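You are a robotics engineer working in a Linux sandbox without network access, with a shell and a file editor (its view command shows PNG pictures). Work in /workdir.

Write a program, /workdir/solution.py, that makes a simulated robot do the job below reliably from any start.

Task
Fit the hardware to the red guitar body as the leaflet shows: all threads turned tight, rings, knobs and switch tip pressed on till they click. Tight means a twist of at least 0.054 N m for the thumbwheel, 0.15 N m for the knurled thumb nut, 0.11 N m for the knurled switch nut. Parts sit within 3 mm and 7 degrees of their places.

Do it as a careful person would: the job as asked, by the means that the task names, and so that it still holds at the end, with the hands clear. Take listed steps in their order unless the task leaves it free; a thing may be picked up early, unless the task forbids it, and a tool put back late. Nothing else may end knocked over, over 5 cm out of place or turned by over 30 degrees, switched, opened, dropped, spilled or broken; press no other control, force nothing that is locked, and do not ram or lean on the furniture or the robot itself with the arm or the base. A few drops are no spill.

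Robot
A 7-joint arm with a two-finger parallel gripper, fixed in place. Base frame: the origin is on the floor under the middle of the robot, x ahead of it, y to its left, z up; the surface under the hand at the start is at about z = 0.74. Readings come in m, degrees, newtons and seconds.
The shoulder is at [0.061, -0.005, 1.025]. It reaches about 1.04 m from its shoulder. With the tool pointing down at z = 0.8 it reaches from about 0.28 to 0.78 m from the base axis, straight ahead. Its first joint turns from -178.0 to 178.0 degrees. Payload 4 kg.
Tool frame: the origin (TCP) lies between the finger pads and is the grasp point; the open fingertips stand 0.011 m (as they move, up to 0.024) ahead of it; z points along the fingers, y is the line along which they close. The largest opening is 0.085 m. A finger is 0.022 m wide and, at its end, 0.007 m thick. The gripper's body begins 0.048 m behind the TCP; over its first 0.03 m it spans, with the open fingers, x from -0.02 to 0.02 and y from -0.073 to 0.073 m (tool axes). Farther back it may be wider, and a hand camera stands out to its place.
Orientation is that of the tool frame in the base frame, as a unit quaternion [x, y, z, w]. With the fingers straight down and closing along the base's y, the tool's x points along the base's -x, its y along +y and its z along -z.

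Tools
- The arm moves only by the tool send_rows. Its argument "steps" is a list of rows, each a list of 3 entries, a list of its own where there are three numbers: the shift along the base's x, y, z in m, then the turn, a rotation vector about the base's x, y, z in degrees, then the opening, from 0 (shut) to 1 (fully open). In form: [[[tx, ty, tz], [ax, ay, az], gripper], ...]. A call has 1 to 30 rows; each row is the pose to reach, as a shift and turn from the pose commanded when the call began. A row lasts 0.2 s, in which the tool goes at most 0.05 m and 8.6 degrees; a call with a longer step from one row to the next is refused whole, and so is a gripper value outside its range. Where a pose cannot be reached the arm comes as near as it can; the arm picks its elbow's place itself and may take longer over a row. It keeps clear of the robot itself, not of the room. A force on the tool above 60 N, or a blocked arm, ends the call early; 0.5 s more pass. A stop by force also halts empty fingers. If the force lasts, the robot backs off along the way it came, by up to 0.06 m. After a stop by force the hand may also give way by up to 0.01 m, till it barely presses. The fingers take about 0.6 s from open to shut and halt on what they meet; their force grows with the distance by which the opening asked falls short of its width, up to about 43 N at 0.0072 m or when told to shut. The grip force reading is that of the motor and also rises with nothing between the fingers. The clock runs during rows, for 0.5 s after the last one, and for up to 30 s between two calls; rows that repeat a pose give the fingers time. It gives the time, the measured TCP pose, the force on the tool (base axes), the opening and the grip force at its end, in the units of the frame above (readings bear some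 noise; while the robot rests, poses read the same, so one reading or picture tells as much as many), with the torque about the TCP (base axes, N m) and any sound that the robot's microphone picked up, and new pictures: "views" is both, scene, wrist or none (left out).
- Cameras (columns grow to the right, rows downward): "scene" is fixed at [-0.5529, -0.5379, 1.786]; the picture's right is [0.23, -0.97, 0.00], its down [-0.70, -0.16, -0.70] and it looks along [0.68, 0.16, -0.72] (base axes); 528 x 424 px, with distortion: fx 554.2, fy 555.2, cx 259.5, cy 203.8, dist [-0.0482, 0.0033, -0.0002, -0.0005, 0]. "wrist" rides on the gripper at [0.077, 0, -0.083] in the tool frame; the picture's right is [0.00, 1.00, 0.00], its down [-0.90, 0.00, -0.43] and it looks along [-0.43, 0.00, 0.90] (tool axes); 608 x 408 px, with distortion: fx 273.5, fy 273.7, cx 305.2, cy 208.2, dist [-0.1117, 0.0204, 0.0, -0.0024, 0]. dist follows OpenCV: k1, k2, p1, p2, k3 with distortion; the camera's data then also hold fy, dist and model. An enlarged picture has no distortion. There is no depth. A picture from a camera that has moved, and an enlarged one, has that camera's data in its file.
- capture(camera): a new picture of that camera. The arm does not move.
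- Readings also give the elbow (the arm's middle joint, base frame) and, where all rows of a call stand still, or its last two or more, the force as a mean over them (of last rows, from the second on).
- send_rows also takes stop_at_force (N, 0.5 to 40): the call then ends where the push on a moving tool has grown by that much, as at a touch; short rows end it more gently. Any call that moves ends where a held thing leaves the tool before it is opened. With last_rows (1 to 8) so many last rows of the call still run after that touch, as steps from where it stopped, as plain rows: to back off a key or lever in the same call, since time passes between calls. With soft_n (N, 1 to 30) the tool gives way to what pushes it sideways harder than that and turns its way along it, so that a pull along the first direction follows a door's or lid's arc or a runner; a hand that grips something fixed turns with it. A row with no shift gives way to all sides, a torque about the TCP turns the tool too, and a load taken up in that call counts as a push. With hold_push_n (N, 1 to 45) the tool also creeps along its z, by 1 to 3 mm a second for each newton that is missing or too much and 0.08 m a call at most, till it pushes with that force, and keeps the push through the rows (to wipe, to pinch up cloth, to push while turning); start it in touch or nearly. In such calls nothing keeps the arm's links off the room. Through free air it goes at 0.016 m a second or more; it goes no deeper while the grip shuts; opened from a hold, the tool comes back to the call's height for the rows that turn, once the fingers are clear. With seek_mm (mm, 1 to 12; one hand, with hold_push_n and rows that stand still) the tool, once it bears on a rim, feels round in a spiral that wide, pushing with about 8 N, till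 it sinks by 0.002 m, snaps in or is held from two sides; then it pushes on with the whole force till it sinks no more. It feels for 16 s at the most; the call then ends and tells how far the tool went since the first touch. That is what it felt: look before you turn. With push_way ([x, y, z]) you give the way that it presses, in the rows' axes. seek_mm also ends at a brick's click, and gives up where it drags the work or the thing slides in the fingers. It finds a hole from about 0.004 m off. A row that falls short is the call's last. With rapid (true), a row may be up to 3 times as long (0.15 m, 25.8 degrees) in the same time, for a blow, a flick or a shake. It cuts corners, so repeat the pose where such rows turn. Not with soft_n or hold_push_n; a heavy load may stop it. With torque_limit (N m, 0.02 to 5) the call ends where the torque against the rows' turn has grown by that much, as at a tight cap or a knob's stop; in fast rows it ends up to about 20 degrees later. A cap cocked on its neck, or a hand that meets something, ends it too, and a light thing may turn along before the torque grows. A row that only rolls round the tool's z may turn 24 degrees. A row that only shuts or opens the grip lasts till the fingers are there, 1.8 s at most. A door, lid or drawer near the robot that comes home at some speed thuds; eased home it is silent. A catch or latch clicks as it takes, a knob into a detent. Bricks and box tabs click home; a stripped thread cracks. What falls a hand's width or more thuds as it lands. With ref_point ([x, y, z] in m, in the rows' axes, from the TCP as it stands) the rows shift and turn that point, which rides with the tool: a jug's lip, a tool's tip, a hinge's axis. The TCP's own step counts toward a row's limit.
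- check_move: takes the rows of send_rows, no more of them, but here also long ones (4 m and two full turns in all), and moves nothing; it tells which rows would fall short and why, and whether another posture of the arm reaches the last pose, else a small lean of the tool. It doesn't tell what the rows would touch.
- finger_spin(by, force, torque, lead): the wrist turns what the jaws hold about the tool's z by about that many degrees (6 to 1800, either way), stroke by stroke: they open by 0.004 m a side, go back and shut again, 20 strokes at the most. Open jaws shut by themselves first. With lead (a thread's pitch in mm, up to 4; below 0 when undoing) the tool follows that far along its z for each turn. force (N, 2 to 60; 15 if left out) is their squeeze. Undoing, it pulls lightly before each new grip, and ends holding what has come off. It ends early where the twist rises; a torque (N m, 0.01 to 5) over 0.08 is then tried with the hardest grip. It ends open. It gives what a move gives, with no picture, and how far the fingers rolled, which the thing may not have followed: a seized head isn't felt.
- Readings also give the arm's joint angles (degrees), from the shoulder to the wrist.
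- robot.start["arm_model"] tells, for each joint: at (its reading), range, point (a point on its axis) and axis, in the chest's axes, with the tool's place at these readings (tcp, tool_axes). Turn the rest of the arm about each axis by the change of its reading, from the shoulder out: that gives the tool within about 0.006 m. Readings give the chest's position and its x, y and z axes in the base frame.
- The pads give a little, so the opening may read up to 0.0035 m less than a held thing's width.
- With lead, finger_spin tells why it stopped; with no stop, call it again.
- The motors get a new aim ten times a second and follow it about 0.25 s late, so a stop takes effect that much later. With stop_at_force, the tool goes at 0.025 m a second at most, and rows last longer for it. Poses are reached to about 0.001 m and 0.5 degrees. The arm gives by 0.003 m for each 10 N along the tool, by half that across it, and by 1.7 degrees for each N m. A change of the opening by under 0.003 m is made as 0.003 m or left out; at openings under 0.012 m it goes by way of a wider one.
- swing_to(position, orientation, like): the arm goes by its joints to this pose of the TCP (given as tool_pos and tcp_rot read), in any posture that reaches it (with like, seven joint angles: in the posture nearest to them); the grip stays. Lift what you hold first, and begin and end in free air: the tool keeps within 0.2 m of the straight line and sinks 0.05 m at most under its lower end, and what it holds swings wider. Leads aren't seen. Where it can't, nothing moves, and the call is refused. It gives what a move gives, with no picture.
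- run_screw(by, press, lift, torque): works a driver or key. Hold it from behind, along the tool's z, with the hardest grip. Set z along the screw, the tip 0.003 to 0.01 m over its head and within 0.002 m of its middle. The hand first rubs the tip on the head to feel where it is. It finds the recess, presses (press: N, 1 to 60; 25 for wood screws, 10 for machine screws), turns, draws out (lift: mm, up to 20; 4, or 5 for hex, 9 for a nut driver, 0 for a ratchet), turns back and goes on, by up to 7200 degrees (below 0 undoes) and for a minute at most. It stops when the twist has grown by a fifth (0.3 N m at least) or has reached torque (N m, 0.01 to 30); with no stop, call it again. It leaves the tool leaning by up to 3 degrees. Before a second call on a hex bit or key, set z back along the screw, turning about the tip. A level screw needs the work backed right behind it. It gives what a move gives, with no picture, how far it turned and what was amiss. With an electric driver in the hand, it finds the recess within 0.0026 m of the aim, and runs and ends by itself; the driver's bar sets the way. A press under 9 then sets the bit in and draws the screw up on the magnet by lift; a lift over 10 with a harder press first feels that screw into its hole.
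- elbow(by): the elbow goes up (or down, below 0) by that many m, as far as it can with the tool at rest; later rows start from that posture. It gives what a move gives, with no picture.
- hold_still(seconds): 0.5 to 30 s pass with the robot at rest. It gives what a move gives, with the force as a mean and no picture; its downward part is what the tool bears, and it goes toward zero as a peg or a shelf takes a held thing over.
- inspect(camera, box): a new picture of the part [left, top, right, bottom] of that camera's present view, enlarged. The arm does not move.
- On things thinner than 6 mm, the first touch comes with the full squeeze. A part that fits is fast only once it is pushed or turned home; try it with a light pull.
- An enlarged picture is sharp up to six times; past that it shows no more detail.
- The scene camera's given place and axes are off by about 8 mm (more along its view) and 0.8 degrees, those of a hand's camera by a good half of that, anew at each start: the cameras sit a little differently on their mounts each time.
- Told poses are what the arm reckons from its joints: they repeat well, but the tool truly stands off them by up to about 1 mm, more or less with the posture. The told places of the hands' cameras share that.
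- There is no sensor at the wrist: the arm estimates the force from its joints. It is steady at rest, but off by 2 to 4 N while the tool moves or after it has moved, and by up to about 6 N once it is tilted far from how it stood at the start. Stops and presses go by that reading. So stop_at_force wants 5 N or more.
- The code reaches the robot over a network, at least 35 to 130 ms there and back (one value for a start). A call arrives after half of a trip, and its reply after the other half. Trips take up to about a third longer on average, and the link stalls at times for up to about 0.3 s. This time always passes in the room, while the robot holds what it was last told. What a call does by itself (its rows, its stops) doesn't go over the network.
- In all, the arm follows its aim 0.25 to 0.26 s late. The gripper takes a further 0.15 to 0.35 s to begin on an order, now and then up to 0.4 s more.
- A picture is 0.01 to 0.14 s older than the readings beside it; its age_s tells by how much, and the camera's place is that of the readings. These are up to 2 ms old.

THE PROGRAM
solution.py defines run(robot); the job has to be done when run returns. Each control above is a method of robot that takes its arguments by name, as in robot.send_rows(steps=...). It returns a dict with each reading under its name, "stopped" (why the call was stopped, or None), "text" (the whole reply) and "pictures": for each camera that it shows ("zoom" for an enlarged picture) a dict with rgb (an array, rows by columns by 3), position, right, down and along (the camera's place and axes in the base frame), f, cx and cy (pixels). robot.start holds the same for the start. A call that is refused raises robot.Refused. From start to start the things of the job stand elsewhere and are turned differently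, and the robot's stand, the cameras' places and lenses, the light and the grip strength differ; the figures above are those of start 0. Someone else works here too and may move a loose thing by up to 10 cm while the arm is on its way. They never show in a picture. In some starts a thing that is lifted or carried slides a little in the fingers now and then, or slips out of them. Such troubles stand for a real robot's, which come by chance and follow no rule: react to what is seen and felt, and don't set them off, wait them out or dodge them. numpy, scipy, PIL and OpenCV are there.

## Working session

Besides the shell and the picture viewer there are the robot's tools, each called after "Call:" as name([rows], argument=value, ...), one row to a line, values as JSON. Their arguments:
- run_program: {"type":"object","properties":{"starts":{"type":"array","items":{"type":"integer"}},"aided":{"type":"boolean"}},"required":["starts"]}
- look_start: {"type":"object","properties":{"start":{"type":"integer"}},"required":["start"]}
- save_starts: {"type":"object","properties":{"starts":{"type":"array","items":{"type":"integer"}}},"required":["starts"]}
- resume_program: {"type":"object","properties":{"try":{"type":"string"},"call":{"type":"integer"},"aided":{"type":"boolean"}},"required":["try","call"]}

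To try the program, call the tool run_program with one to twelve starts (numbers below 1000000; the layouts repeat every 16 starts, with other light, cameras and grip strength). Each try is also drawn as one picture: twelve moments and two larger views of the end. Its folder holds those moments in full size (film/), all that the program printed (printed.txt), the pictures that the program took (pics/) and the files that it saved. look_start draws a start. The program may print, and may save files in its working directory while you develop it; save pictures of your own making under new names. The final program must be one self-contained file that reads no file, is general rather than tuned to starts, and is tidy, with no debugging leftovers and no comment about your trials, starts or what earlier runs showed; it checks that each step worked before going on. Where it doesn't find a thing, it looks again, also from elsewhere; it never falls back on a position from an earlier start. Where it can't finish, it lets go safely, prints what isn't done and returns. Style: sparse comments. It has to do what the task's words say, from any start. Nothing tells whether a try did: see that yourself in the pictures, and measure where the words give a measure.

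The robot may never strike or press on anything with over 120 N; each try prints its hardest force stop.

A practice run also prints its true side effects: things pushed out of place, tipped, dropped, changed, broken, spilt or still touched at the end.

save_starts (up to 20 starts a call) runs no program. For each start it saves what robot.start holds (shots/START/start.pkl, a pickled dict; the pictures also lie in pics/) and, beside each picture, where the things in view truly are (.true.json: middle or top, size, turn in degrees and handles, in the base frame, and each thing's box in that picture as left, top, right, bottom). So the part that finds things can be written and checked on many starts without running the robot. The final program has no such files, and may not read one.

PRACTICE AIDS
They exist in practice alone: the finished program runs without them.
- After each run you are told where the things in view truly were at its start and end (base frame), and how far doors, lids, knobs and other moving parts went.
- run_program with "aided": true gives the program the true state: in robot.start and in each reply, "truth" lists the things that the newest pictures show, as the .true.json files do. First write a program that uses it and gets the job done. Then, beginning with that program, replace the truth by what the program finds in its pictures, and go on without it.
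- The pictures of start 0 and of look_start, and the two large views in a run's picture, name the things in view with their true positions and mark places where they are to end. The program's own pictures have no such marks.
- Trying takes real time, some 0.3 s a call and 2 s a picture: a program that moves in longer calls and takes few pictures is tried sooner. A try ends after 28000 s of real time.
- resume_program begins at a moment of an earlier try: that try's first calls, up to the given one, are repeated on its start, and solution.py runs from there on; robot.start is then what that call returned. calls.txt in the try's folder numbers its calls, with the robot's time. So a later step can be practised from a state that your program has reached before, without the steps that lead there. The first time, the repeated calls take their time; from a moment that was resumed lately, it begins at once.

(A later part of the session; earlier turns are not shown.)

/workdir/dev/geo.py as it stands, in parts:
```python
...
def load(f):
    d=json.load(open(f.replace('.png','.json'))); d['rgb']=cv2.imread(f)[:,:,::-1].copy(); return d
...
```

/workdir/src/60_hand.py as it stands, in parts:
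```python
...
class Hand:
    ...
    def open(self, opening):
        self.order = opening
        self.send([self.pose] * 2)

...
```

```bash
cd /workdir && cat src/40_fit.py src/45_find.py src/47_hunt.py
```

```text
# ---------------------------------------------------------------- fitting shapes to pictures

def edge_field(rgb, seen, soft):
    """Saturated edge strength with twice the edge's direction as its phase."""
    gx, gy = (cv2.Sobel(rgb, cv2.CV_32F, *d) / 8 for d in ((1, 0), (0, 1)))
    z = (gx * gx - gy * gy).sum(-1) + 2j * (gx * gy).sum(-1)
    return z / (np.abs(z) + soft ** 2) * cv2.erode(seen.astype(np.uint8), np.ones((3, 3)))


def edge_template(points, tangents, step, radius):
    template = np.zeros((2 * radius + 1,) * 2, np.complex64)
    uv = points[:, :2] / step + radius
    phase = -np.exp(2j * np.arctan2(tangents[:, 1], tangents[:, 0])) / len(uv)
    i, w = np.floor(uv).astype(int), uv % 1
    for a in (0, 1):
        for b in (0, 1):
            np.add.at(template, (i[:, 1] + b, i[:, 0] + a), phase * abs(1 - a - w[:, 0]) * abs(1 - b - w[:, 1]))
    return template


class Match:
    """The visible edges of a posed shape, paired with edges in a view."""

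    def __init__(self, view, shape, pose, reach):
        self.view = view
        eye = carried(inverse(pose), view.camera[:3, 3])
        points, tangents = shape.edges(eye)
        uv = view.project(carried(pose, points))
        seen = view.shows(uv) & ~view.screened(carried(pose, points))
        self.points, uv = points[seen], uv[seen]
        self.scale = view.f / np.linalg.norm(eye - points.mean(0))
        self.reach = max(2.0, reach * self.scale)
        if len(uv):
            way = unit(view.project(carried(pose, self.points + 1e-4 * tangents[seen])) - uv)
            self.normal = way[:, ::-1] * (1, -1)
            self.pair(uv)

    def pair(self, uv):
        d = np.arange(-self.reach - 1.5, self.reach + 1.6, 0.5)
        line = uv[:, None] + d[:, None] * self.normal[:, None]
        side = 1.5 * self.normal[:, None, ::-1] * (-1, 1)
        colours = sum(self.view.sample(line + k * side) for k in (-1, 0, 1)) / 3
        g = np.linalg.norm(colours[:, 2:] - colours[:, :-2], axis=2)
        mid, d = g[:, 1:-1], d[2:-2]
        peaks = ((mid >= g[:, 2:]) & (mid >= g[:, :-2])) * mid
        i, n = (np.sqrt(peaks) * np.exp(-(d / self.reach) ** 2)).argmax(1), np.arange(len(uv))
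        a, b, c = g[n, i], g[n, i + 1], g[n, i + 2]
        self.offset = d[i] + 0.5 * np.clip(0.5 * (a - c) / np.minimum(a - 2 * b + c, -1e-6), -1, 1)
        self.target = uv + self.offset[:, None] * self.normal
        self.ridges = peaks ** 2 / (peaks ** 2 + 25)
        self.weight = self.ridges[n, i]

    def misses(self, pose, camera=None):
        return ((self.view.project(carried(pose, self.points), camera) - self.target) * self.normal).sum(1)

    def merits(self, shifts, blur):
        """Summed edge strength for rows of shifts (px) along the normals."""
        sigma = max(1.2, 2 * blur * self.scale)
        ridges = ndimage.gaussian_filter1d(self.ridges, sigma, mode="constant") * sigma * 2.5
        columns = np.clip(np.round(2 * (shifts + self.reach - 0.5)).astype(int), 0, ridges.shape[1] - 1)
        return np.minimum(ridges, 1)[np.arange(len(ridges)), columns].sum(1)


def matches_of(views, shape, pose, reach):
    return [m for m in (Match(view, shape, pose, reach * MM) for view in views) if len(m.points)]


def slopes(function, x):
    return np.array([function(x + e) - function(x - e) for e in np.eye(len(x)) * 1e-6]).T / 2e-6


def settle(misses, weight, scale, x, centre, spread, rounds=3):
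    """Robust least squares with a Gaussian prior on x."""
    for _ in range(rounds):
        r, J = misses(x), slopes(misses, x)
        w = weight / (scale ** 2 + r ** 2)
        x = x - np.linalg.solve(J.T @ (J * w[:, None]) + np.diag(spread ** -2.0),
                                J.T @ (w * r) + (x - centre) / spread ** 2)
    return x


def scatter(matches, posed, spread):
    """The best of many trial poses, drawn ever closer together."""
    random, best = np.random.default_rng(0), np.zeros(6)
    rates = [slopes(lambda v: m.misses(posed(v)), best) for m in matches]
    count = sum(len(m.points) for m in matches)
    for width, blur in ((1.0, 0.35), (0.45, 0.22), (0.2, 0.12)):
        trials = np.vstack([best, best + random.normal(size=(1200, 6)) * spread * width])
        merit = sum(m.merits(trials @ J.T, blur * MM) for m, J in zip(matches, rates)) / count
        best = trials[(merit - 0.004 * ((trials / spread) ** 2).sum(1)).argmax()]
    return best


def support(views, shape, pose):
    """Share of the shape's visible edges that the pictures bear out."""
    hits = [m.weight * (np.abs(m.offset) < max(1.0, 0.35 * MM * m.scale)) for m in matches_of(views, shape, pose, 0.7)]
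    hits = np.concatenate(hits + [np.zeros(0)])
    return hits.mean() if len(hits) > 15 else 0.0


def refine(views, shape, pose, spread, axes=np.eye(4), search=True):
    """Fits a pose; spread is its doubt in mm and degrees along axes given in the shape's frame."""
    spread = np.maximum(np.r_[np.multiply(spread[:3], MM), np.radians(spread[3:])], 1e-6)
    x, before, after = np.zeros(6), pose @ axes, inverse(axes)

    def posed(v):
        return before @ nudge(v) @ after
    matches = matches_of(views, shape, pose, 3 * spread[:3].max() / MM + 2) if search else []
    if matches:
        x = scatter(matches, posed, spread)
    for reach in (0.9, 0.6, 0.4):
        matches = matches_of(views, shape, posed(x), reach)
        if matches:
            x = settle(lambda v: np.concatenate([m.misses(posed(v)) for m in matches]),
                       np.concatenate([m.weight for m in matches]),
                       np.concatenate([np.full(len(m.points), max(0.6, m.reach / 4)) for m in matches]),
                       x, np.zeros(6), spread, rounds=2)
    return posed(x)


def rough_body(view):
    """The body's pose from its red silhouette."""
    step = 0.006
    xs, ys = np.arange(-0.7, 1.1, step), np.arange(-1.0, 1.0, step)
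    rgb, seen = view.rectified(grid(xs, ys, TABLE_Z + 0.8 * BODY_HEIGHT))
    red = np.clip((rgb[..., 0] / (rgb[..., 1:].max(-1) + 8) - 1.15) / 0.35, 0, 1)
    yaws = np.arange(-180, 180, 3)
    templates = []
    for yaw in yaws:
        corners = BODY_OUTLINE @ about(2, yaw)[:2, :2].T * MM / step + 45
        inside = cv2.fillPoly(np.zeros((91, 91), np.uint8), [np.int32(np.round(corners))], 1)
        templates.append((2.0 * inside - cv2.dilate(inside, np.ones((7, 7)))) / inside.sum())
    scores = correlate((2 * red - 1) * seen, templates)
    score, yaw, at = max((s.max(), yaw, s.argmax()) for yaw, s in zip(yaws, scores))
    row, col = divmod(at, len(xs))
    return score, level([xs[col], ys[row], TABLE_Z + BODY_HEIGHT], yaw)


def locate_body(view, guess, reach=0.03, turn=8, heights=range(-20, 21, 4)):
    """The body's pose from the rims of its two pickup cavities."""
    step = 0.001
    span = np.arange(-0.08 - reach, 0.08 + reach, step)
    points, tangents = CAVITY_RIMS.edges(UP)
    yaws = np.arange(-turn, turn + 0.1, 1.0)
    templates = [edge_template(carried(about(2, a), points), carried(about(2, a), tangents), step, 80) for a in yaws]
    found = []
    for z in np.multiply(heights, MM):
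        field = edge_field(*view.rectified(carried(guess, grid(span, span, z))), soft=6)
        _, yaw, at = max((s.max(), yaw, s.argmax()) for yaw, s in zip(yaws, correlate(field, templates)))
        row, col = divmod(at, len(span))
        pose = refine([view], CAVITY_RIMS, guess @ level([span[col], span[row], z], yaw), (1, 1, 3, 0.5, 0.5, 0.7))
        found.append((support([view], CAVITY_RIMS, pose), pose))
    return max(found, key=lambda f: f[0])


def calibrate(views, poses):
    """The hand camera's mount and the body's pose that suit all the views."""
    def mount(v):
        return NOMINAL_MOUNT @ nudge(v[:6])

    def body(v):
        return start @ nudge(v[6:])
    start = level(np.r_[np.mean([T[:2, 3] for T in poses], 0), TABLE_Z + BODY_HEIGHT], heading(poses[0][:3, 0]))
    matches = [Match(view, CAVITY_RIMS, pose, 0.6 * MM) for view, pose in zip(views, poses)]
    spread = np.r_[[0.005] * 3, [0.01] * 3, 0.05, 0.05, 2e-5, 2e-5, 2e-5, 0.1]
    x = np.zeros(12)
    for scale in (30, 5, 1):
        x = settle(lambda v: np.concatenate([m.misses(body(v), m.view.tool @ mount(v)) for m in matches]),
                   np.concatenate([m.weight for m in matches]), scale, x, np.zeros(12), spread)
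    error = max(np.median(np.abs(m.misses(body(x), m.view.tool @ mount(x)))) / m.scale for m in matches)
    return mount(x), body(x), error



# ---------------------------------------------------------------- finding parts

class Part:
    """A thing of some kind, where it was last seen."""

    def __init__(self, kind, pose, views=(), likeness=1.0):
        self.kind, self.pose, self.views, self.misses = kind, pose, [], 0
        if views:
            self.score = (likeness + support(views, kind.shape, pose)) / 2
            self.colour = colour_of(views, kind, pose)

    @property
    def middle(self):
        return carried(self.pose, UP * self.kind.height / 2)

    def clashes(self, other):
        """Whether the two sightings cannot both be true."""
        kinds = {self.kind, other.kind}
        if len(kinds) > 1 and (kinds & set(RESTS) or RING in kinds and not kinds & {PAD, PICKUP}):
            return False
        small, large = sorted((self, other), key=lambda part: part.kind.radius)
        outline = carried(large.pose, large.kind.corners)[:, :2] / MM
        inside = cv2.pointPolygonTest(cv2.convexHull(np.float32(outline)), tuple(small.middle[:2] / MM), True)
        return inside > -0.2 * small.kind.width / MM


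def mosaic_edges(views, points):
    field = np.zeros(points.shape[:2], np.complex64)
    for view in views:
        rgb, seen = view.rectified(points)
        if seen.any():
            edges = edge_field(rgb, seen, soft=5)
            field = np.where(np.abs(edges) > np.abs(field), edges, field)
    return field


def colour_of(views, kind, pose):
    """Median colour of a part's upper side."""
    scale = {RING: (0.9, 0.91, 1), TIP: (0.5, 0.5, 0.5)}.get(kind, (0.82, 0.82, 1))
    points = carried(pose, kind.shape.solids[0].upper * scale)
    colours = np.vstack([rgb[seen] for rgb, seen in (view.rectified(points) for view in views)])
    return np.median(colours, 0) if len(colours) else np.full(3, np.nan)


def candidates(views, kind, region, half, count):
    """Likely poses of a kind lying within half (x, y) of a level frame on the surface."""
    step = np.clip(kind.radius / 18, 0.0006, 0.0016)
    points, tangents = kind.shape.edges(carried(inverse(kind.lying), 10 * UP))
    points, tangents = carried(kind.lying, points), tangents @ kind.lying[:3, :3].T
    z = 0.006 if kind is TIP else kind.shape.solids[0].z1 * MM
    face = (np.abs(points[:, 2] - z) < (0.01 if kind is TIP else 0.001)) & (np.abs(tangents[:, 2]) < 0.7)
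    period = 180 if kind in RESTS else 360 if kind is TIP else kind.period
    yaws = np.arange(0, period or 1, np.degrees(1.6 * step / kind.radius))
    radius = int(kind.radius / step) + 3
    templates = [edge_template(carried(about(2, a), points[face]), carried(about(2, a), tangents[face]), step, radius)
                 for a in yaws]
    xs, ys = (np.arange(-h - kind.radius, h + kind.radius, step) for h in half)
    field = mosaic_edges(views, carried(region, grid(xs, ys, z + kind.perch)))
    best, turn = np.full(field.shape, -1.0), np.zeros(field.shape)
    for yaw, score in zip(yaws, correlate(field, templates)):
        turn[score > best] = yaw
        best = np.maximum(best, score)
    found = []
    while len(found) < count and best.max() > 0.4:
        row, col = divmod(best.argmax(), len(xs))
        pose = region @ level([xs[col], ys[row], kind.perch], turn[row, col]) @ kind.lying
        if kind.tint is None or kind.tint(colour_of(views, kind, pose)):
            found.append((best.max(), pose))
        cv2.circle(best, (int(col), int(row)), int(0.008 / step), -1.0, -1)
    return found


def fit_part(views, kind, pose, floor, leeway):
    """Fits a loose part: flat on the floor or on a rest, unless a tilted pose does better by the leeway."""
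    pose = kind.plain(pose)
    lying = kind.postures[posture(pose)]
    axes = kind.middle @ frame(rot=lying[:3, :3].T)
    centre = pose @ axes
    turn = min(8.0, np.degrees(0.001 / kind.radius)) if kind.period or posture(pose) == 1 else 0
    snug = (1, 1, 0.25, 0.1, 0.1, turn)
    lowest = min(floor, carried(pose, kind.corners)[:, 2].min()) - 0.001

    def flat(z, yaw=0):
        return level(np.r_[centre[:2, 3], floor + z], heading(centre[:3, 0]) + yaw) @ lying

    def rated(start, spread, bonus):
        fit = refine(views, kind.shape, start, spread, axes)
        sunk = max(0.0, lowest - carried(fit, kind.corners)[:, 2].min())
        return support(views, kind.shape, fit) + bonus - 0.1 * sunk / MM, fit
    fits = [rated(flat(z), snug, leeway - z) for z in ((0, 0.0013, 0.008) if kind.perch else (0,))]
    if kind in RESTS or kind is TIP:
        fits.append(rated(flat(0, 180), snug, leeway))
    if kind not in RESTS and max(merit for merit, _ in fits) < 0.97:
        fits.append(rated(pose, (1, 1, 2, 3, 3, turn), 0))
        for a in np.arange(6 * (kind in (WHEEL, WASHER))) * np.pi / 3:
            tipped = nudge(np.radians(25 if kind is WHEEL else 12) * np.r_[0, 0, 0, np.cos(a), np.sin(a), 0])
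            fits.append(rated(flat(0.004) @ axes @ tipped @ inverse(axes), (0.7, 0.7, 1, 5, 5, 0), 0))
    return kind.plain(max(fits, key=lambda fit: fit[0])[1])


def sightings(views, kinds, region, half, leeway=0.3):
    found = []
    for kind in kinds:
        for likeness, pose in candidates(views, kind, region, half, kind.count + 1):
            if likeness > 0.45:
                found.append(Part(kind, fit_part(views, kind, pose, region[2, 3], leeway), views, likeness))
    return found


def sifted(found, known=()):
    """The best sightings that agree with each other, with what is known and with the number of each kind."""
    kept = list(known)
    for part in sorted(found, key=lambda p: -p.score):
        have = sum(other.kind is part.kind for other in kept)
        if part.score > 0.6 and have < part.kind.count and not any(part.clashes(other) for other in kept):
            kept.append(part)
    return kept[len(known):]


# ---------------------------------------------------------------- finding a part that has tumbled

def attitudes(kind):
    """Ways in which a part can be tipped against a line of sight, and how likely they are."""
    rolls = range(-45, 46, 15) if kind is GUARD else range(0, 91 if kind.reversible else 181, 15)
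    pitches = range(-42, 43, 14) if kind.period else (0,)
    return [(about(0, pitch) @ about(1, roll) @ inverse(kind.middle), 1 - 0.004 * abs(pitch))
            for roll, pitch in product(rolls, pitches)]


def distinct(kind, poses, count):
    """The first few poses that differ from each other."""
    ends = [(0, 0, 0), (0, 0, kind.height)] + [(0, y * kind.length / 2, 0) for y in (-1, 1) if kind.period]
    kept = []
    for pose in poses:
        marks = carried(pose, ends)
        if all(np.linalg.norm(marks[:, None] - other, axis=2).min(1).max() > 0.003 + kind.radius / 10
               or pose[:3, 2] @ known[:3, 2] < 0.95 for known, other in kept):
            kept.append((pose, marks))
            if len(kept) == count:
                break
    return [pose for pose, _ in kept]


class Hunt:
    """Searches a view from above for a part in any attitude, among known posed shapes."""

    def __init__(self, view, kind, relief, known):
        self.view, self.kind, self.relief, self.eye = view, kind, relief, view.camera[:3, 3]
        self.turn = np.degrees(0.001 / kind.radius)
        self.familiar = np.zeros(view.clear.shape, np.uint8)
        for shape, pose in known:
            radius = round(0.001 * view.f / (self.eye[2] - pose[2, 3]))
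            for u, v in np.clip(view.project(self.edges(shape, pose)), -99, 9999).round().astype(int).tolist():
                cv2.circle(self.familiar, (u, v), radius, 1, -1)

    def edges(self, shape, pose):
        return carried(pose, shape.edges(carried(inverse(pose), self.eye))[0])

    def explained(self, points):
        i = np.clip(self.view.project(points).round(), 0, self.view.size - 1).astype(int)
        return self.familiar[i[..., 1], i[..., 0]]

    def strange_edges(self, points):
        rgb, seen = self.view.rectified(points)
        strength = np.hypot(*(np.linalg.norm(cv2.Sobel(rgb, cv2.CV_32F, *d), axis=2) for d in ((1, 0), (0, 1))))
        crest = strength / (cv2.dilate(strength, np.ones((3, 3))) + 1e-6)
        return edge_field(rgb, seen, soft=5) * np.sqrt(crest) * (1 - 0.75 * self.explained(points))

    def tinted(self, pose):
        """Whether the colours inside a pose's outline could be the part's."""
        kind = self.kind
        scale = (0.9, 0.91, 1) if kind is RING else (0.8, 0.8, 0.6)
        rgb, seen = self.view.rectified(carried(pose, kind.shape.solids[0].upper[::3] * scale))
        if not seen.any() or np.mean(red(rgb[seen].T)) > 0.3:
            return False
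        return kind.tint is None or kind.tint(np.median(rgb[seen], 0))

    def glimpses(self, centre, half):
        """Rough poses within half of a point, the likeliest first."""
        kind = self.kind
        ground = self.relief.heights(grid(*(c + np.linspace(-half, half, 25) for c in centre[:2])), 0)
        heights = np.array([np.percentile(ground, 97) + 0.012 + kind.radius / 3, ground.min() + 0.003])
        facing = frame(self.eye, rotation(arc(UP, unit(self.eye - centre))))
        near, far = (self.eye[2] - heights) / facing[2, 2]
        depths = np.linspace(near, far, int(2 + (far - near) / min(0.025, 0.0007 / kind.radius)))
        step = np.clip(kind.radius / 16, 0.0006, 0.0018)
        radius, inner = int(1.1 * np.hypot(kind.radius, kind.height / 2) / step) + 3, int(half / step)
        n = fft.next_fast_len(2 * (inner + radius) + 1)
        span = (np.arange(n) - inner - radius) * step
        planes = [facing @ frame(-depth * UP) for depth in depths]
        spectra = fft.fft2(np.complex64([self.strange_edges(carried(plane, grid(span, span))) for plane in planes]))
        peaks = []
        for attitude, odds in attitudes(kind):
            points, tangents = kind.shape.edges(carried(inverse(attitude), UP * depths.mean()))
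            points, tangents = carried(attitude, points), tangents @ attitude[:3, :3].T
            broadside = np.abs(tangents[:, 2]) < 0.85
            points, tangents = (points / (1 - points[:, 2:] / depths.mean()))[broadside], tangents[broadside]
            for yaw in np.arange(0, 360, np.degrees(1.8 * step / kind.radius) if kind.period else 12):
                turn = about(2, yaw)
                template = edge_template(carried(turn, points), carried(turn, tangents), step, radius)
                scores = fft.ifft2(spectra * np.conj(fft.fft2(template, (n, n)))).real
                scores = scores[:, :2 * inner + 1, :2 * inner + 1]
                i, row, col = np.unravel_index(scores.argmax(), scores.shape)
                pose = planes[i] @ frame(np.r_[col - inner, row - inner, 0] * step) @ turn @ attitude
                peaks.append((scores.max() * odds * len(points) ** 0.3, pose))
        return (pose for _, pose in sorted(peaks, key=lambda peak: -peak[0]) if self.tinted(pose))

    def merit(self, views, pose):
        """Edge support, less for a pose that is buried, afloat, on known edges or on its side."""
        kind, slack = self.kind, 0.004 if len(views) > 1 else 0.015
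        corners, edges = carried(pose, kind.corners), self.edges(kind.shape, pose)
        under = carried(pose, np.vstack([kind.corners * (s, s, 1) for s in (1, 0.7, 0.4, 0.1)]))
        buried = np.mean(self.relief.heights(corners, 0) - corners[:, 2] > slack)
        afloat = max(0.0, -self.relief.depth(under, 3) - slack)
        borrowed = max(0.0, self.explained(edges).mean() - 0.45)
        share = len(edges) / len(kind.shape.edges(UP)[0])
        doubt = 0.5 * buried + 20 * afloat + borrowed + 0.08 * (posture(pose) == 1 and kind is not TIP)
        return support(views, kind.shape, pose) + 0.15 * np.log(min(share, 1.2)) - doubt

    def narrowed(self, views, poses, spread, count):
        """The best few of the poses, fitted with a spread along and across the line of sight."""
        def fitted(pose):
            sight = rotation(arc(UP, unit(self.eye - pose[:3, 3])))
            return refine(views, self.kind.shape, pose, spread, self.kind.middle @ frame(rot=pose[:3, :3].T @ sight))
        return distinct(self.kind, sorted(map(fitted, poses), key=lambda pose: -self.merit(views, pose)), count)

    def suspects(self, centre, half):
        """Groups of likely poses, one for each spot that is worth a closer look."""
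        poses = distinct(self.kind, self.glimpses(centre, half), 40)
        poses = self.narrowed([self.view], poses, (0.7, 0.7, 4, 5, 5, self.turn), 20)
        while poses and self.merit([self.view], poses[0]) > 0.5:
            close = [np.linalg.norm((pose - poses[0])[:2, 3]) < 0.025 for pose in poses]
            yield [pose for pose, near in zip(poses, close) if near]
            poses = [pose for pose, near in zip(poses, close) if not near]

    def confirmed(self, poses, side_views):
        """The part in the pose that views from the side bear out best."""
        views = [self.view] + side_views
        poses = self.narrowed(views, poses, (0.7, 0.7, 6, 3, 3, self.turn / 2), 6)
        pose, = self.narrowed(views, poses, (1, 1, 1.5, 6, 6, self.turn), 1)
        part = Part(self.kind, self.kind.plain(pose), views)
        part.views, part.score = views, self.merit(views, pose) * self.tinted(pose)
        return part
```

```bash
cd /workdir && cat dev/devtools.py dev/e10.py dev/mkres.py dev/off.py dev/sum.sh dev/p.sh dev/show.py dev/sub.py dev/t_grips.py; ls runs | tail -30; ls v | head -80; df -h /workdir | tail -1
```

```text
import pickle, time as _time, traceback as _tb, sys as _sys
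LOG=[];VERBOSE=[1];CALLS=[0];FITS=[]
np.set_printoptions(precision=1,suppress=True,linewidth=200)
def keep(tag, view, **k):
    LOG.append(dict(tag=tag,call=CALLS[0],pic=dict(rgb=view.rgb,f=view.f,cx=view.centre[0],cy=view.centre[1],dist=view.k),camera=view.camera,tool=view.tool,opening=view.opening,**k))
def dump(**k):
    pickle.dump(dict(log=LOG,**k),open('log.pkl','wb'))
KNOWN={'clock','tool_pos','tcp_rot','wrist_force','torque','grip_width','grip_force','joint angles','elbow','chest position','chest axes','stopped','text','pictures','truth','arm_model','stops so far'}
class Traced:
    def __init__(s,r):
        s.r=r;s.start=r.start;s.Refused=r.Refused;s.bench=None
        if 'STATE' in globals():
            s.start=dict(r.start);s.start['arm_model']=STATE['arm_model'];CALLS[0]=STATE['call']
            s.start['pictures']=dict(wrist=dict(STATE['lens'],rgb=np.zeros((408,608,3),np.uint8)))
            if 'tool_pos' not in s.start: s.start.update(STATE['reply'])
    def __getattr__(s,n):
        f=getattr(s.r,n)
        def g(**k):
            r=f(**k);CALLS[0]+=1
            x={a:v for a,v in r.items() if a not in KNOWN and not a.startswith(('joints allow','stopped in','mean f')) and n!='elbow'}
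            if n not in('inspect','elbow') and (VERBOSE[0]>1 or VERBOSE[0] and (r.get('stopped') or x or n not in('send_rows','swing_to') or len(k)>1 and n=='send_rows' and 'torque_limit' not in k and k.get('stop_at_force')!=15)):
                b=s.bench.body if s.bench and s.bench.body is not None else np.eye(4)
                print(f"   #{CALLS[0]} {n[:4]} {' '.join(f'{a[:6]}={v}' for a,v in k.items() if a not in('steps','push_way','position','like','orientation'))} p{carried(inverse(b),r['tool_pos'])*1e3} F{np.array(r['wrist_force'])} w{r['grip_width']*1e3:.1f} j7={r['joint angles'][6]:.0f}",(r['stopped'] or '').replace('stopped in ','').replace('the force on the tool changed by as much as was asked','touch').split(';')[0][:70],x or '')
            return r
        return g
def rel(b,P):
    Q=inverse(b)@P;return f"{Q[:3,3]*1e3} rot{np.degrees(rotvec(Q))}"
def state(f):
    return dict(call=CALLS[0],arm_model=f.robot.start['arm_model'],lens={k:v for k,v in f.hand.lens.items() if k!='rgb'},reply={k:v for k,v in f.hand.reply.items() if k not in('pictures','truth')},body=f.body,mount=f.hand.mount,leaflet=f.leaflet,order=f.hand.order,offsets=f.hand.offsets,
      parts={g:[(p.kind.name,p.pose,getattr(p,'colour',None),getattr(p,'score',1)) for p in L if p] for g,L in(('loose',f.loose),('fitted',f.fitted),('held',[f.held]))})
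def restore(f,S):
    K={k.name:k for k in KINDS+RESTS}
    f.body,f.hand.mount,f.leaflet,f.hand.order,f.hand.offsets=S['body'],S['mount'],S['leaflet'],S['order'],S['offsets']
    def mk(n,P,c,s):
        p=Part(K[n],P,[]);p.colour,p.score=c,s;return p
    f.loose,f.fitted,held=([mk(*a) for a in S['parts'][g]] for g in('loose','fitted','held'));f.held=held[0] if held else None
def mark(f,name):
    pickle.dump(state(f),open(f'state_{CALLS[0]}.pkl','wb'));print(f'== {name} at call {CALLS[0]} t={f.hand.reply["clock"]:.0f}')
_look=Hand.look
def _l(s,p):
    v=_look(s,p);keep('look',v,by=_sys._getframe(3).f_code.co_name);return v
Hand.look=_l
_support=support
def support(views,shape,pose):
    r=_support(views,shape,pose);FITS.append((r,pose));del FITS[:-4];return r
def _wrap(name,show,before=lambda s,a:None):
    g=getattr(Fitter,name)
    def h(s,*a,**k):
        b=before(s,a)
        try: r=g(s,*a,**k)
        except Setback:
            print(f' [{CALLS[0]}] {name} FAILED sup',[round(float(x),2) for x,_ in FITS[-2:]]);raise
        print(f' [{CALLS[0]}] {name}',show(s,a,r,b));return r
    setattr(Fitter,name,h)
_wrap('watch',lambda s,a,r,b:f"{rel(s.table,a[0].pose)} sup {FITS[-1][0]:.2f}")
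_wrap('approach',lambda s,a,r,b:f"{a[0].kind.name} final={r.final} cost={r.cost:.1f} tilt={tilt_of(r.tool):.0f} width={r.width*1e3:.0f} open={r.opening*1e3:.0f} held={r.held[:3,3]*1e3}")
_wrap('grasp',lambda s,a,r,b:f"w={s.hand.width*1e3:.1f} g={s.hand.reply['grip_force']:.0f}")
_wrap('set_aside',lambda s,a,r,b:rel(s.body,s.loose[-1].pose))
for _n in('scan','hunt'): _wrap(_n,lambda s,a,r,b:f"{np.array(a[1:4])*[1e3,1e3,1]} found {[(p.kind.name,rel(s.table,p.pose),round(float(p.score),2)) for p in s.loose[b:]]}",lambda s,a:len(s.loose))
_wrap('sight_body',lambda s,a,r,b:f"{(carried(inverse(s.body)@FITS[-1][1],np.r_[a[0],0]*MM)*1e3-np.r_[a[0],0])[:2]} sup {FITS[-1][0]:.2f}")
_wrap('check_hold',lambda s,a,r,b:f"shift {(s.held.pose-b)[:3,3]*1e3} rot {np.degrees(rotvec(s.held.pose@inverse(b)))} sup {[round(float(x),2) for x,_ in FITS[-3:]]} w={s.hand.width*1e3:.1f}",lambda s,a:s.held.pose.copy())
_wrap('insert',lambda s,a,r,b:'foot '+rel(r,s.hand.pose@s.held.pose))
_wrap('tamp',lambda s,a,r,b:r)
_wrap('tighten',lambda s,a,r,b:f'{r} calls {CALLS[0]-b}',lambda s,a:CALLS[0])
_wrap('sits',lambda s,a,r,b:f"{r} {rel(a[1],FITS[-1][1])} sup {FITS[-1][0]:.2f}")
_conf=Hunt.confirmed
def _c(s,poses,sv):
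    p=_conf(s,poses,sv);print(f'   suspect n={len(poses)} top={s.merit([s.view],poses[0]):.2f} score={p.score:.2f} at {carried(s.relief.back,p.middle)*1e3} z.up={p.pose[2,2]:.2f}');return p
Hunt.confirmed=_c
_rough=rough_body
def rough_body(v):
    r=_rough(v);print('rough',round(float(r[0]),2));return r
_loc=locate_body
def locate_body(*a):
    r=_loc(*a);print('loc',round(float(r[0]),2),end=' ');return r
_cal=calibrate
def calibrate(*a):
    r=_cal(*a);print('cal',round(r[2]*1e3,2));return r
def run(robot):
    R=Traced(robot);f=Fitter(R);R.bench=f;hand=f.hand
    try:
        if 'STATE' in globals(): restore(f,STATE)
        else:
            f.persist(f.find_body);f.persist(f.survey);print([(p.kind.name,round(float(p.score),2)) for p in f.loose],f.leaflet,'MISSING',[k.name for k in f.missing]);mark(f,'surveyed')
        for job in JOBS[len(f.fitted):]:
            print('=====',job.name,job.at)
            f.persist(f.fit,job);mark(f,'done')
    except Exception: _tb.print_exc(file=_sys.stdout)
    try:
        f.withdraw()
        for x in (-.11,.06):
            hand.order=.085;f.travel(hand.aimed(carried(f.body,[x,0,0]),.3,heading(f.body[:3,1]),15));hand.look(carried(f.body,box([x-.1,x+.1],[-.13,.13],[0])))
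    except Exception: _tb.print_exc(file=_sys.stdout)
    dump()
    print(' '*3000);print('FITTED',len(f.fitted))
# usage: mkres.py rundir call exp.py  -> solution.py with STATE embedded
import sys,base64,subprocess
d,c,e=sys.argv[1:4]
b=base64.b64encode(open(f'/workdir/runs/{d}/state_{c}.pkl','rb').read()).decode()
open('/workdir/dev/_state.py','w').write(f"import base64\nSTATE=pickle.loads(base64.b64decode('{b}'))\n")
subprocess.run(['/workdir/mk.sh','dev/devtools.py','dev/_state.py',e])
import glob,pickle,time,sys,os
exec(''.join(open(f).read() for f in sorted(glob.glob('/workdir/src/*.py'))))
np.set_printoptions(precision=2,suppress=True,linewidth=170)
def loadrun(d):
    D=pickle.load(open(d+'/log.pkl','rb'))
    for e in D['log']:
        e['view']=View(e['pic'],e['camera'],e['tool'],e['opening'])
    return D
def survey_dir(s): return sorted(glob.glob(f'/workdir/runs/0[01][890]_start{s}'))[-1]
def sheet(ims,cols,out,sc=1):
    H=max(i.shape[0] for i in ims);W=max(i.shape[1] for i in ims);rows=(len(ims)+cols-1)//cols
    o=np.zeros((H*rows,W*cols,3),np.uint8)
    for k,i in enumerate(ims): o[k//cols*H:k//cols*H+i.shape[0],k%cols*W:k%cols*W+i.shape[1]]=np.clip(i,0,255)
    if sc!=1: o=cv2.resize(o,None,fx=sc,fy=sc,interpolation=cv2.INTER_AREA)
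    cv2.imwrite(out,o[:,:,::-1])
def overlay(view,items,colour=(0,255,0)):
    im=np.ascontiguousarray(view.rgb).copy()
    for shape,pose in items:
        p,_=shape.edges(carried(inverse(pose),view.camera[:3,3]));uv=view.project(carried(pose,p))
        for u in uv[view.shows(uv)]: cv2.circle(im,tuple(int(a) for a in np.round(u*16)),10,colour,-1,cv2.LINE_AA,4)
    return im
#!/bin/bash
# usage: sum.sh RUNPREFIX  -> setbacks per start
for d in /workdir/runs/$1*; do echo "--- $(basename $d) $(grep -c '^== done' $d/printed.txt) done, $(grep '^== ' $d/printed.txt | tail -1 | sed 's/.*t=//') s"
awk '/^=====/{job=$2" "$3" "$4} /^Setback|Error|Defeat:/{print NR": ["job"] "$0} /MISSING/{sub(/.*MISSING/,""); if($0!=" []")print "MISSING"$0}' $d/printed.txt | cut -c1-140 | sed 's/Setback: //' | head -${2:-14}; done
#!/bin/bash
# usage: p.sh RUN_START ranges [width]
sed -n "$2" /workdir/runs/$1/printed.txt | sed -e 's/the twist at the wrist rose to the torque asked for/TIGHT/; s/by=20 //; s/ lead=0.05//; s/fingers rolled/roll/; s/  */ /g; s/\[ /[/g; s/ \]/]/g; s/-0\. /0 /g; s/\. / /g; s/\.\]/]/g; s/send stop_a=/stop/' | cut -c1-${3:-150}
# usage: show.py cols scale run:call ...   -> v/a.png
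exec(open('/workdir/dev/off.py').read())
cols,sc=int(sys.argv[1]),float(sys.argv[2]);ims=[];C={}
for a in sys.argv[3:]:
    r,cs=a.split(':');d=glob.glob(f'/workdir/runs/{r}')[0]
    if d not in C: C[d]={e['call']:e for e in pickle.load(open(d+'/log.pkl','rb'))['log']}
    for c in cs.split(','):
        c=int(c) if c!='last' else max(C[d]);k=min(C[d],key=lambda x:abs(x-c));im=np.ascontiguousarray(C[d][k]['pic']['rgb']).copy()
        cv2.putText(im,f'{r} {k}',(4,16),0,.55,(0,255,0),2);ims.append(im)
sheet(ims,cols,'/workdir/v/a.png',sc)
def sub(p,*pairs):
    s=open('/workdir/'+p).read()
    for a,b in pairs:
        assert a in s,(p,a);s=s.replace(a,b)
    open('/workdir/'+p,'w').write(s)
def between(p,a,b,new):
    s=open('/workdir/'+p).read();i=s.index(a);j=s.index(b,i) if b else len(s)
    open('/workdir/'+p,'w').write(s[:i]+new+s[j:])
exec(open('/workdir/dev/off.py').read())
K={k.name:k for k in KINDS+RESTS}
class R_: pass
for s in map(int,sys.argv[1:]):
    D=loadrun(survey_dir(s));body=D['body'];zs=[e['view'] for e in D['log'] if e['tag']=='zone'];table=lifted(body,-.046)
    r=R_();r.start=pickle.load(open(f'/workdir/shots/{s}/start.pkl','rb'));h=Hand(r)
    parts=[]
    for n,P,c,sc in pickle.load(open(f'/workdir/v/find{s}.pkl','rb')):
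        p=Part.__new__(Part);p.kind=K[n];p.pose=lifted(P,.001);parts.append(p)
    sides=leaflet_sides(zs,table);body=lifted(body,.001);out=[];t0=time.time()
    for p in parts:
        if p.kind in RESTS or p.kind in(WHEEL,WASHER): continue
        G=grips(p,Relief(body,sides,[q for q in parts if q is not p]),h)
        if not G: out.append(f'{p.kind.name} NONE {(carried(inverse(body),p.middle)*1e3).round()[:2]} r{np.linalg.norm((p.middle-h.shoulder)[:2]):.2f}')
        elif not any(g.final for g in G) and G[0].cost>2.5: out.append(f'{p.kind.name} lean{tilt_of(G[0].tool):.0f} c{G[0].cost:.1f} w{G[0].width*1e3:.0f} n{len(G)}')
    print(s,f'{time.time()-t0:.0f}s','; '.join(out))
009_start7
009_start8
010_start10
010_start11
010_start12
010_start13
010_start14
010_start15
010_start9
011_start1
012_start9
013_start9
014_start9
015_start9
016_start9
017_start9
018_start9
019_start9
020_start1
020_start3
020_start7
020_start9
021_start0
021_start11
021_start5
021_start7
022_start10
022_start2
022_start4
022_start6
a.png
all_scene0.png
all_scene1.png
all_wrist0.png
all_wrist1.png
b.png
c.png
find0.pkl
find0.png
find1.pkl
find1.png
find10.pkl
find10.png
find11.pkl
find11.png
find12.pkl
find12.png
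find13.pkl
find13.png
find14.pkl
find14.png
find15.pkl
find15.png
find2.pkl
find2.png
find3.pkl
find3.png
find4.pkl
find4.png
find5.pkl
find5.png
find6.pkl
find6.png
find7.pkl
find7.png
find8.pkl
find8.png
find9.pkl
find9.png
o1.txt
o2.txt
x1.npy
x1b.npy
/dev/vda        252G  2.0G   80G   3% /
```

```bash
cd /workdir && dev/sum.sh 022 8; grep -n -m3 "robot's" runs/022_start6/printed.txt | cut -c1-300; ls runs/022_start6 runs/022_start4 runs/022_start10 | head -60
```

```text
--- 022_start10 0 done, 47 s
50: [thumbwheel (-89, 37)] the thumbwheel is not in its place.
85: [thumbwheel (-89, 37)] the thumbwheel is not in its place.
123: [thumbwheel (-89, 37)] the thumbwheel is not in its place.
161: [thumbwheel (-89, 37)] the thumbwheel is not in its place.
199: [thumbwheel (-89, 37)] the thumbwheel is not in its place.
231: [thumbwheel (-89, 37)] the thumbwheel is not in its place.
265: [thumbwheel (-89, 37)] the thumbwheel is not in its place.
300: [thumbwheel (-89, 37)] the thumbwheel is not in its place.
--- 022_start2 20 done, 2320 s
--- 022_start4 5 done, 966 s
58: [switch washer (129,] the switch washer was not gripped.
69: [switch washer (129,] the switch washer sits askew in the fingers.
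71: [switch washer (129,] the switch washer has slipped out of the fingers.
97: [tailpiece (-133, 0)] the tailpiece is not in its place.
112: [tailpiece (-133, 0)] the tailpiece did not go on.
167: [thumb nut (-133,] the thumb nut is not in its place.
179: [thumb nut (-133,] the thumb nut did not come up.
188: [thumb nut (-133,] the thumb nut did not come up.
--- 022_start6 1 done, 245 s
MISSING ['thumbwheel']
35: [thumbwheel (-89, -37)] the thumbwheel cannot be gripped where it seems to lie.
43: [thumbwheel (-89, -37)] the robot refused a move: row 1 steps farther than a row can; nothing moved.
49: [thumbwheel (-89, -37)] the arm was held up on its way (stopped in row 3: the arm was blocked (arm near the robot's body); the 
55: [thumbwheel (-89, -37)] the arm was held up on its way (stopped in row 2: the arm was blocked (arm near the robot's body); the 
61: [thumbwheel (-89, -37)] the arm was held up on its way (stopped in row 3: the arm was blocked (arm near the robot's body); the 
67: [thumbwheel (-89, -37)] the arm was held up on its way (stopped in row 2: the arm was blocked (arm near the robot's body); the 
71: [thumbwheel (-89, -37)] the arm was held up on its way (stopped in row 3: the arm was blocked (arm near the robot's body); the 
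31:   #95 send  p[-422.   -67.    11.4] F[-0.3  0.1  0.6] w28.9 j7=-102  {'out of reach, approached as far as the arm can': "row 16 (row 16: the arm would meet the robot's body; short by 0.012 m and 2.0 degrees)"}
39:   #111 send  p[-424.7  -65.9   19.1] F[-0.9 -0.1  0.5] w28.9 j7=66  {'out of reach, approached as far as the arm can': "row 14 (row 14: the arm would meet the robot's body; short by 0.009 m and 7.0 degrees)"}
41:   #113 send  p[-428.   -67.6   14. ] F[-1.7  0.6  1.9] w28.9 j7=1  {'out of reach, approached as far as the arm can': "row 11 (row 11: the arm would meet the robot's body; short by 0.0 m and 3.0 degrees)"}
runs/022_start10:
calls.txt
film.png
printed.txt
solution.py
state_26.pkl

runs/022_start4:
calls.txt
film.png
printed.txt
solution.py
state_149.pkl
state_212.pkl
state_26.pkl
state_278.pkl
state_366.pkl
state_82.pkl

runs/022_start6:
calls.txt
film.png
log.pkl
printed.txt
solution.py
state_26.pkl
state_94.pkl
```

```bash
cd /workdir && cat shots/6/*.true.json 2>/dev/null | python3 -c "
import sys,re
print(sys.stdin.read()[:300])"; ls shots | head -30; ls shots/6 shots/6/pics
```

```text
0
1
10
1001
11
12
13
14
15
16
17
2
3
33
4
5
6
7
8
9
shots/6:
pics
start.pkl

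shots/6/pics:
000_scene.json
000_scene.png
000_scene.true.json
000_wrist.json
000_wrist.png
000_wrist.true.json
```

```bash
cd /workdir && sed -n '22,50p' runs/022_start6/printed.txt | cut -c1-260; python3 - <<'E'
import pickle,numpy as np
S=pickle.load(open('/workdir/runs/022_start6/state_94.pkl','rb'))
np.set_printoptions(precision=3,suppress=True)
print(S['body']);print(S['arm_model']);print(S['reply']['joint angles'])
E
sed -n '93,116p' runs/022_start6/calls.txt | cut -c1-200
```

```text
   #65 send torque=0.22000000000000003 p[-88.9  36.9  25.7] F[-0.1 -0.2  0.1] w17.8 j7=44 row 3: the torque grew by the amount asked 
   #69 fing by=20 torque=0.14 lead=0.05 p[-89.2  36.9  25.5] F[0.5 0.2 0.5] w26.3 j7=-51  {'fingers rolled': 20.0, 'strokes': 1}
   #82 fing by=20 torque=0.14 lead=0.05 p[-89.2  37.4  26.3] F[ 1.  -0.9  0.3] w27.8 j7=-4 the twist at the wrist rose to the torque asked for {'fingers rolled': 2.0, 'strokes': 2}
   #86 fing by=20 torque=0.14 lead=0.05 p[-89.2  36.4  24.6] F[ 0.3  0.1 -0.5] w26.3 j7=-2 the twist at the wrist rose to the torque asked for {'fingers rolled': 2.0, 'strokes': 2}
   #90 fing by=20 torque=0.14 lead=0.05 p[-89.3  37.1  25.6] F[0.6 0.8 0.1] w26.6 j7=1 the twist at the wrist rose to the torque asked for {'fingers rolled': 2.0, 'strokes': 2}
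 [93] tighten True calls 36
 [94] sits True [-0.1  0.1  0.5] rot[ 0.1  0.1 -0.3] sup 0.84
== done at call 94 t=245
===== thumbwheel (-89, -37)
   #95 send  p[-422.   -67.    11.4] F[-0.3  0.1  0.6] w28.9 j7=-102  {'out of reach, approached as far as the arm can': "row 16 (row 16: the arm would meet the robot's body; short by 0.012 m and 2.0 degrees)"}
 [96] watch [-402.5  -28.5    6.9] rot[  38.4   16.1 -129.9] sup 0.82
 [99] watch [-401.6  -28.7    2.8] rot[  34.7    8.5 -148.9] sup 0.56
 [99] approach FAILED sup [0.46, 0.56]
Setback: the thumbwheel cannot be gripped where it seems to lie.
   suspect n=19 top=0.88 score=0.84 at [-403.   -29.1  -37.1] z.up=0.81
 [110] hunt [-402.7  -29.4    0. ] found [('thumbwheel', '[-402.   -28.     6.9] rot[  40.7   18.9 -124.9]', 0.84)]
 [110] scan [-402.5  -29.2    0. ] found [('thumbwheel', '[-402.   -28.     6.9] rot[  40.7   18.9 -124.9]', 0.84)]
   #111 send  p[-424.7  -65.9   19.1] F[-0.9 -0.1  0.5] w28.9 j7=66  {'out of reach, approached as far as the arm can': "row 14 (row 14: the arm would meet the robot's body; short by 0.009 m and 7.0 degrees)"}
 [112] watch [-402.3  -28.3    6.6] rot[  41.    18.6 -126. ] sup 0.87
   #113 send  p[-428.   -67.6   14. ] F[-1.7  0.6  1.9] w28.9 j7=1  {'out of reach, approached as far as the arm can': "row 11 (row 11: the arm would meet the robot's body; short by 0.0 m and 3.0 degrees)"}
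 [113] approach FAILED sup [0.4, 0.87]
Setback: the robot refused a move: row 1 steps farther than a row can; nothing moved.
   #115 send  p[-427.9  -69.1   15.2] F[-1.5  0.3  0. ] w36.6 j7=1  {'out of reach, approached as far as the arm can': "row 1 (row 1: the arm would meet the robot's body; short by 0.009 m and 0.0 degrees)"}
   #116 send  p[-428.8  -69.1   13.8] F[-2.   1.5  0.7] w28.9 j7=-18  {'out of reach, approached as far as the arm can': "row 5 (row 5: the arm would meet the robot's body; short by 0.001 m and 10.0 degrees)"}
 [117] watch [-401.7  -28.2    6.4] rot[  40.7   17.8 -127.6] sup 0.90
   #118 send  p[-428.9  -69.4   14. ] F[-1.8  1.1  1.4] w28.9 j7=-19 row 3: the arm was blocked (arm near the robot's body) {'out of reach, approached as far as the arm can': "row 3 (row 3: the arm would meet the robot's body; short by 0.0 m and 3.0 degrees)"}
 [118] approach FAILED sup [0.4, 0.9]
Setback: the arm was held up on its way (stopped in row 3: the arm was blocked (arm near the robot's body); the commanded pose is now the measured one).
   #120 send  p[-429.9  -70.1   15. ] F[-1.9  1.2  1.5] w36.6 j7=-19  {'out of reach, approached as far as the arm can': "row 1 (row 1: the arm would meet the robot's body; short by 0.006 m and 0.0 degrees)"}
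[[ 0.706  0.708 -0.     0.315]
 [-0.708  0.706  0.     0.426]
 [ 0.    -0.     1.     0.786]
 [ 0.     0.     0.     1.   ]]
{'at': [-30.45, 34.01, -65.02, 77.16, 30.5, 87.35, 148.25], 'range': [[-175.0, 175.0], [-126.0, 126.0], [-175.0, 175.0], [2.0, 145.0], [-175.0, 175.0], [-117.0, 117.0], [-175.0, 175.0]], 'point': [[0.06, 0.0, -0.1284], [0.0573, -0.0046, 0.0], [0.1555, -0.0698, 0.1744], [0.2542, -0.1246, 0.352], [0.4284, -0.0102, 0.3456], [0.5183, 0.0456, 0.3407], [0.5182, 0.0458, 0.1733]], 'axis': [[0.0, 0.0, 1.0], [0.5067, 0.8621, 0.0], [-0.4822, 0.2834, -0.8289], [-0.4339, 0.7448, 0.5071], [-0.8492, -0.5261, 0.0461], [-0.5266, 0.8501, 0.0001], [0.0, -0.0001, 1.0]], 'slides': [False, False, False, False, False, False, False], 'tcp': [0.5182, 0.0458, 0.0312], 'tool_axes': [[-1.0, -0.0005, 0.0], [-0.0005, 1.0, 0.0001], [0.0, 0.0001, -1.0]]}
[78.5, 45.2, 20.9, 78.9, -17.0, 58.6, -4.0]
93 244.9 s elbow
94 245.0 s inspect
95 253.2 s send_rows
96 253.3 s inspect
97 258.8 s send_rows
98 262.0 s send_rows
99 262.1 s inspect
100 264.2 s send_rows
101 265.6 s send_rows
102 271.3 s send_rows
103 271.4 s inspect
104 271.5 s inspect
105 274.3 s send_rows
106 274.4 s inspect
107 278.9 s send_rows
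108 279.0 s inspect
109 283.5 s send_rows
110 283.6 s inspect
111 288.9 s send_rows
112 289.0 s inspect
113 292.4 s send_rows
114 293.6 s send_rows
115 294.4 s send_rows
116 296.5 s send_rows
```

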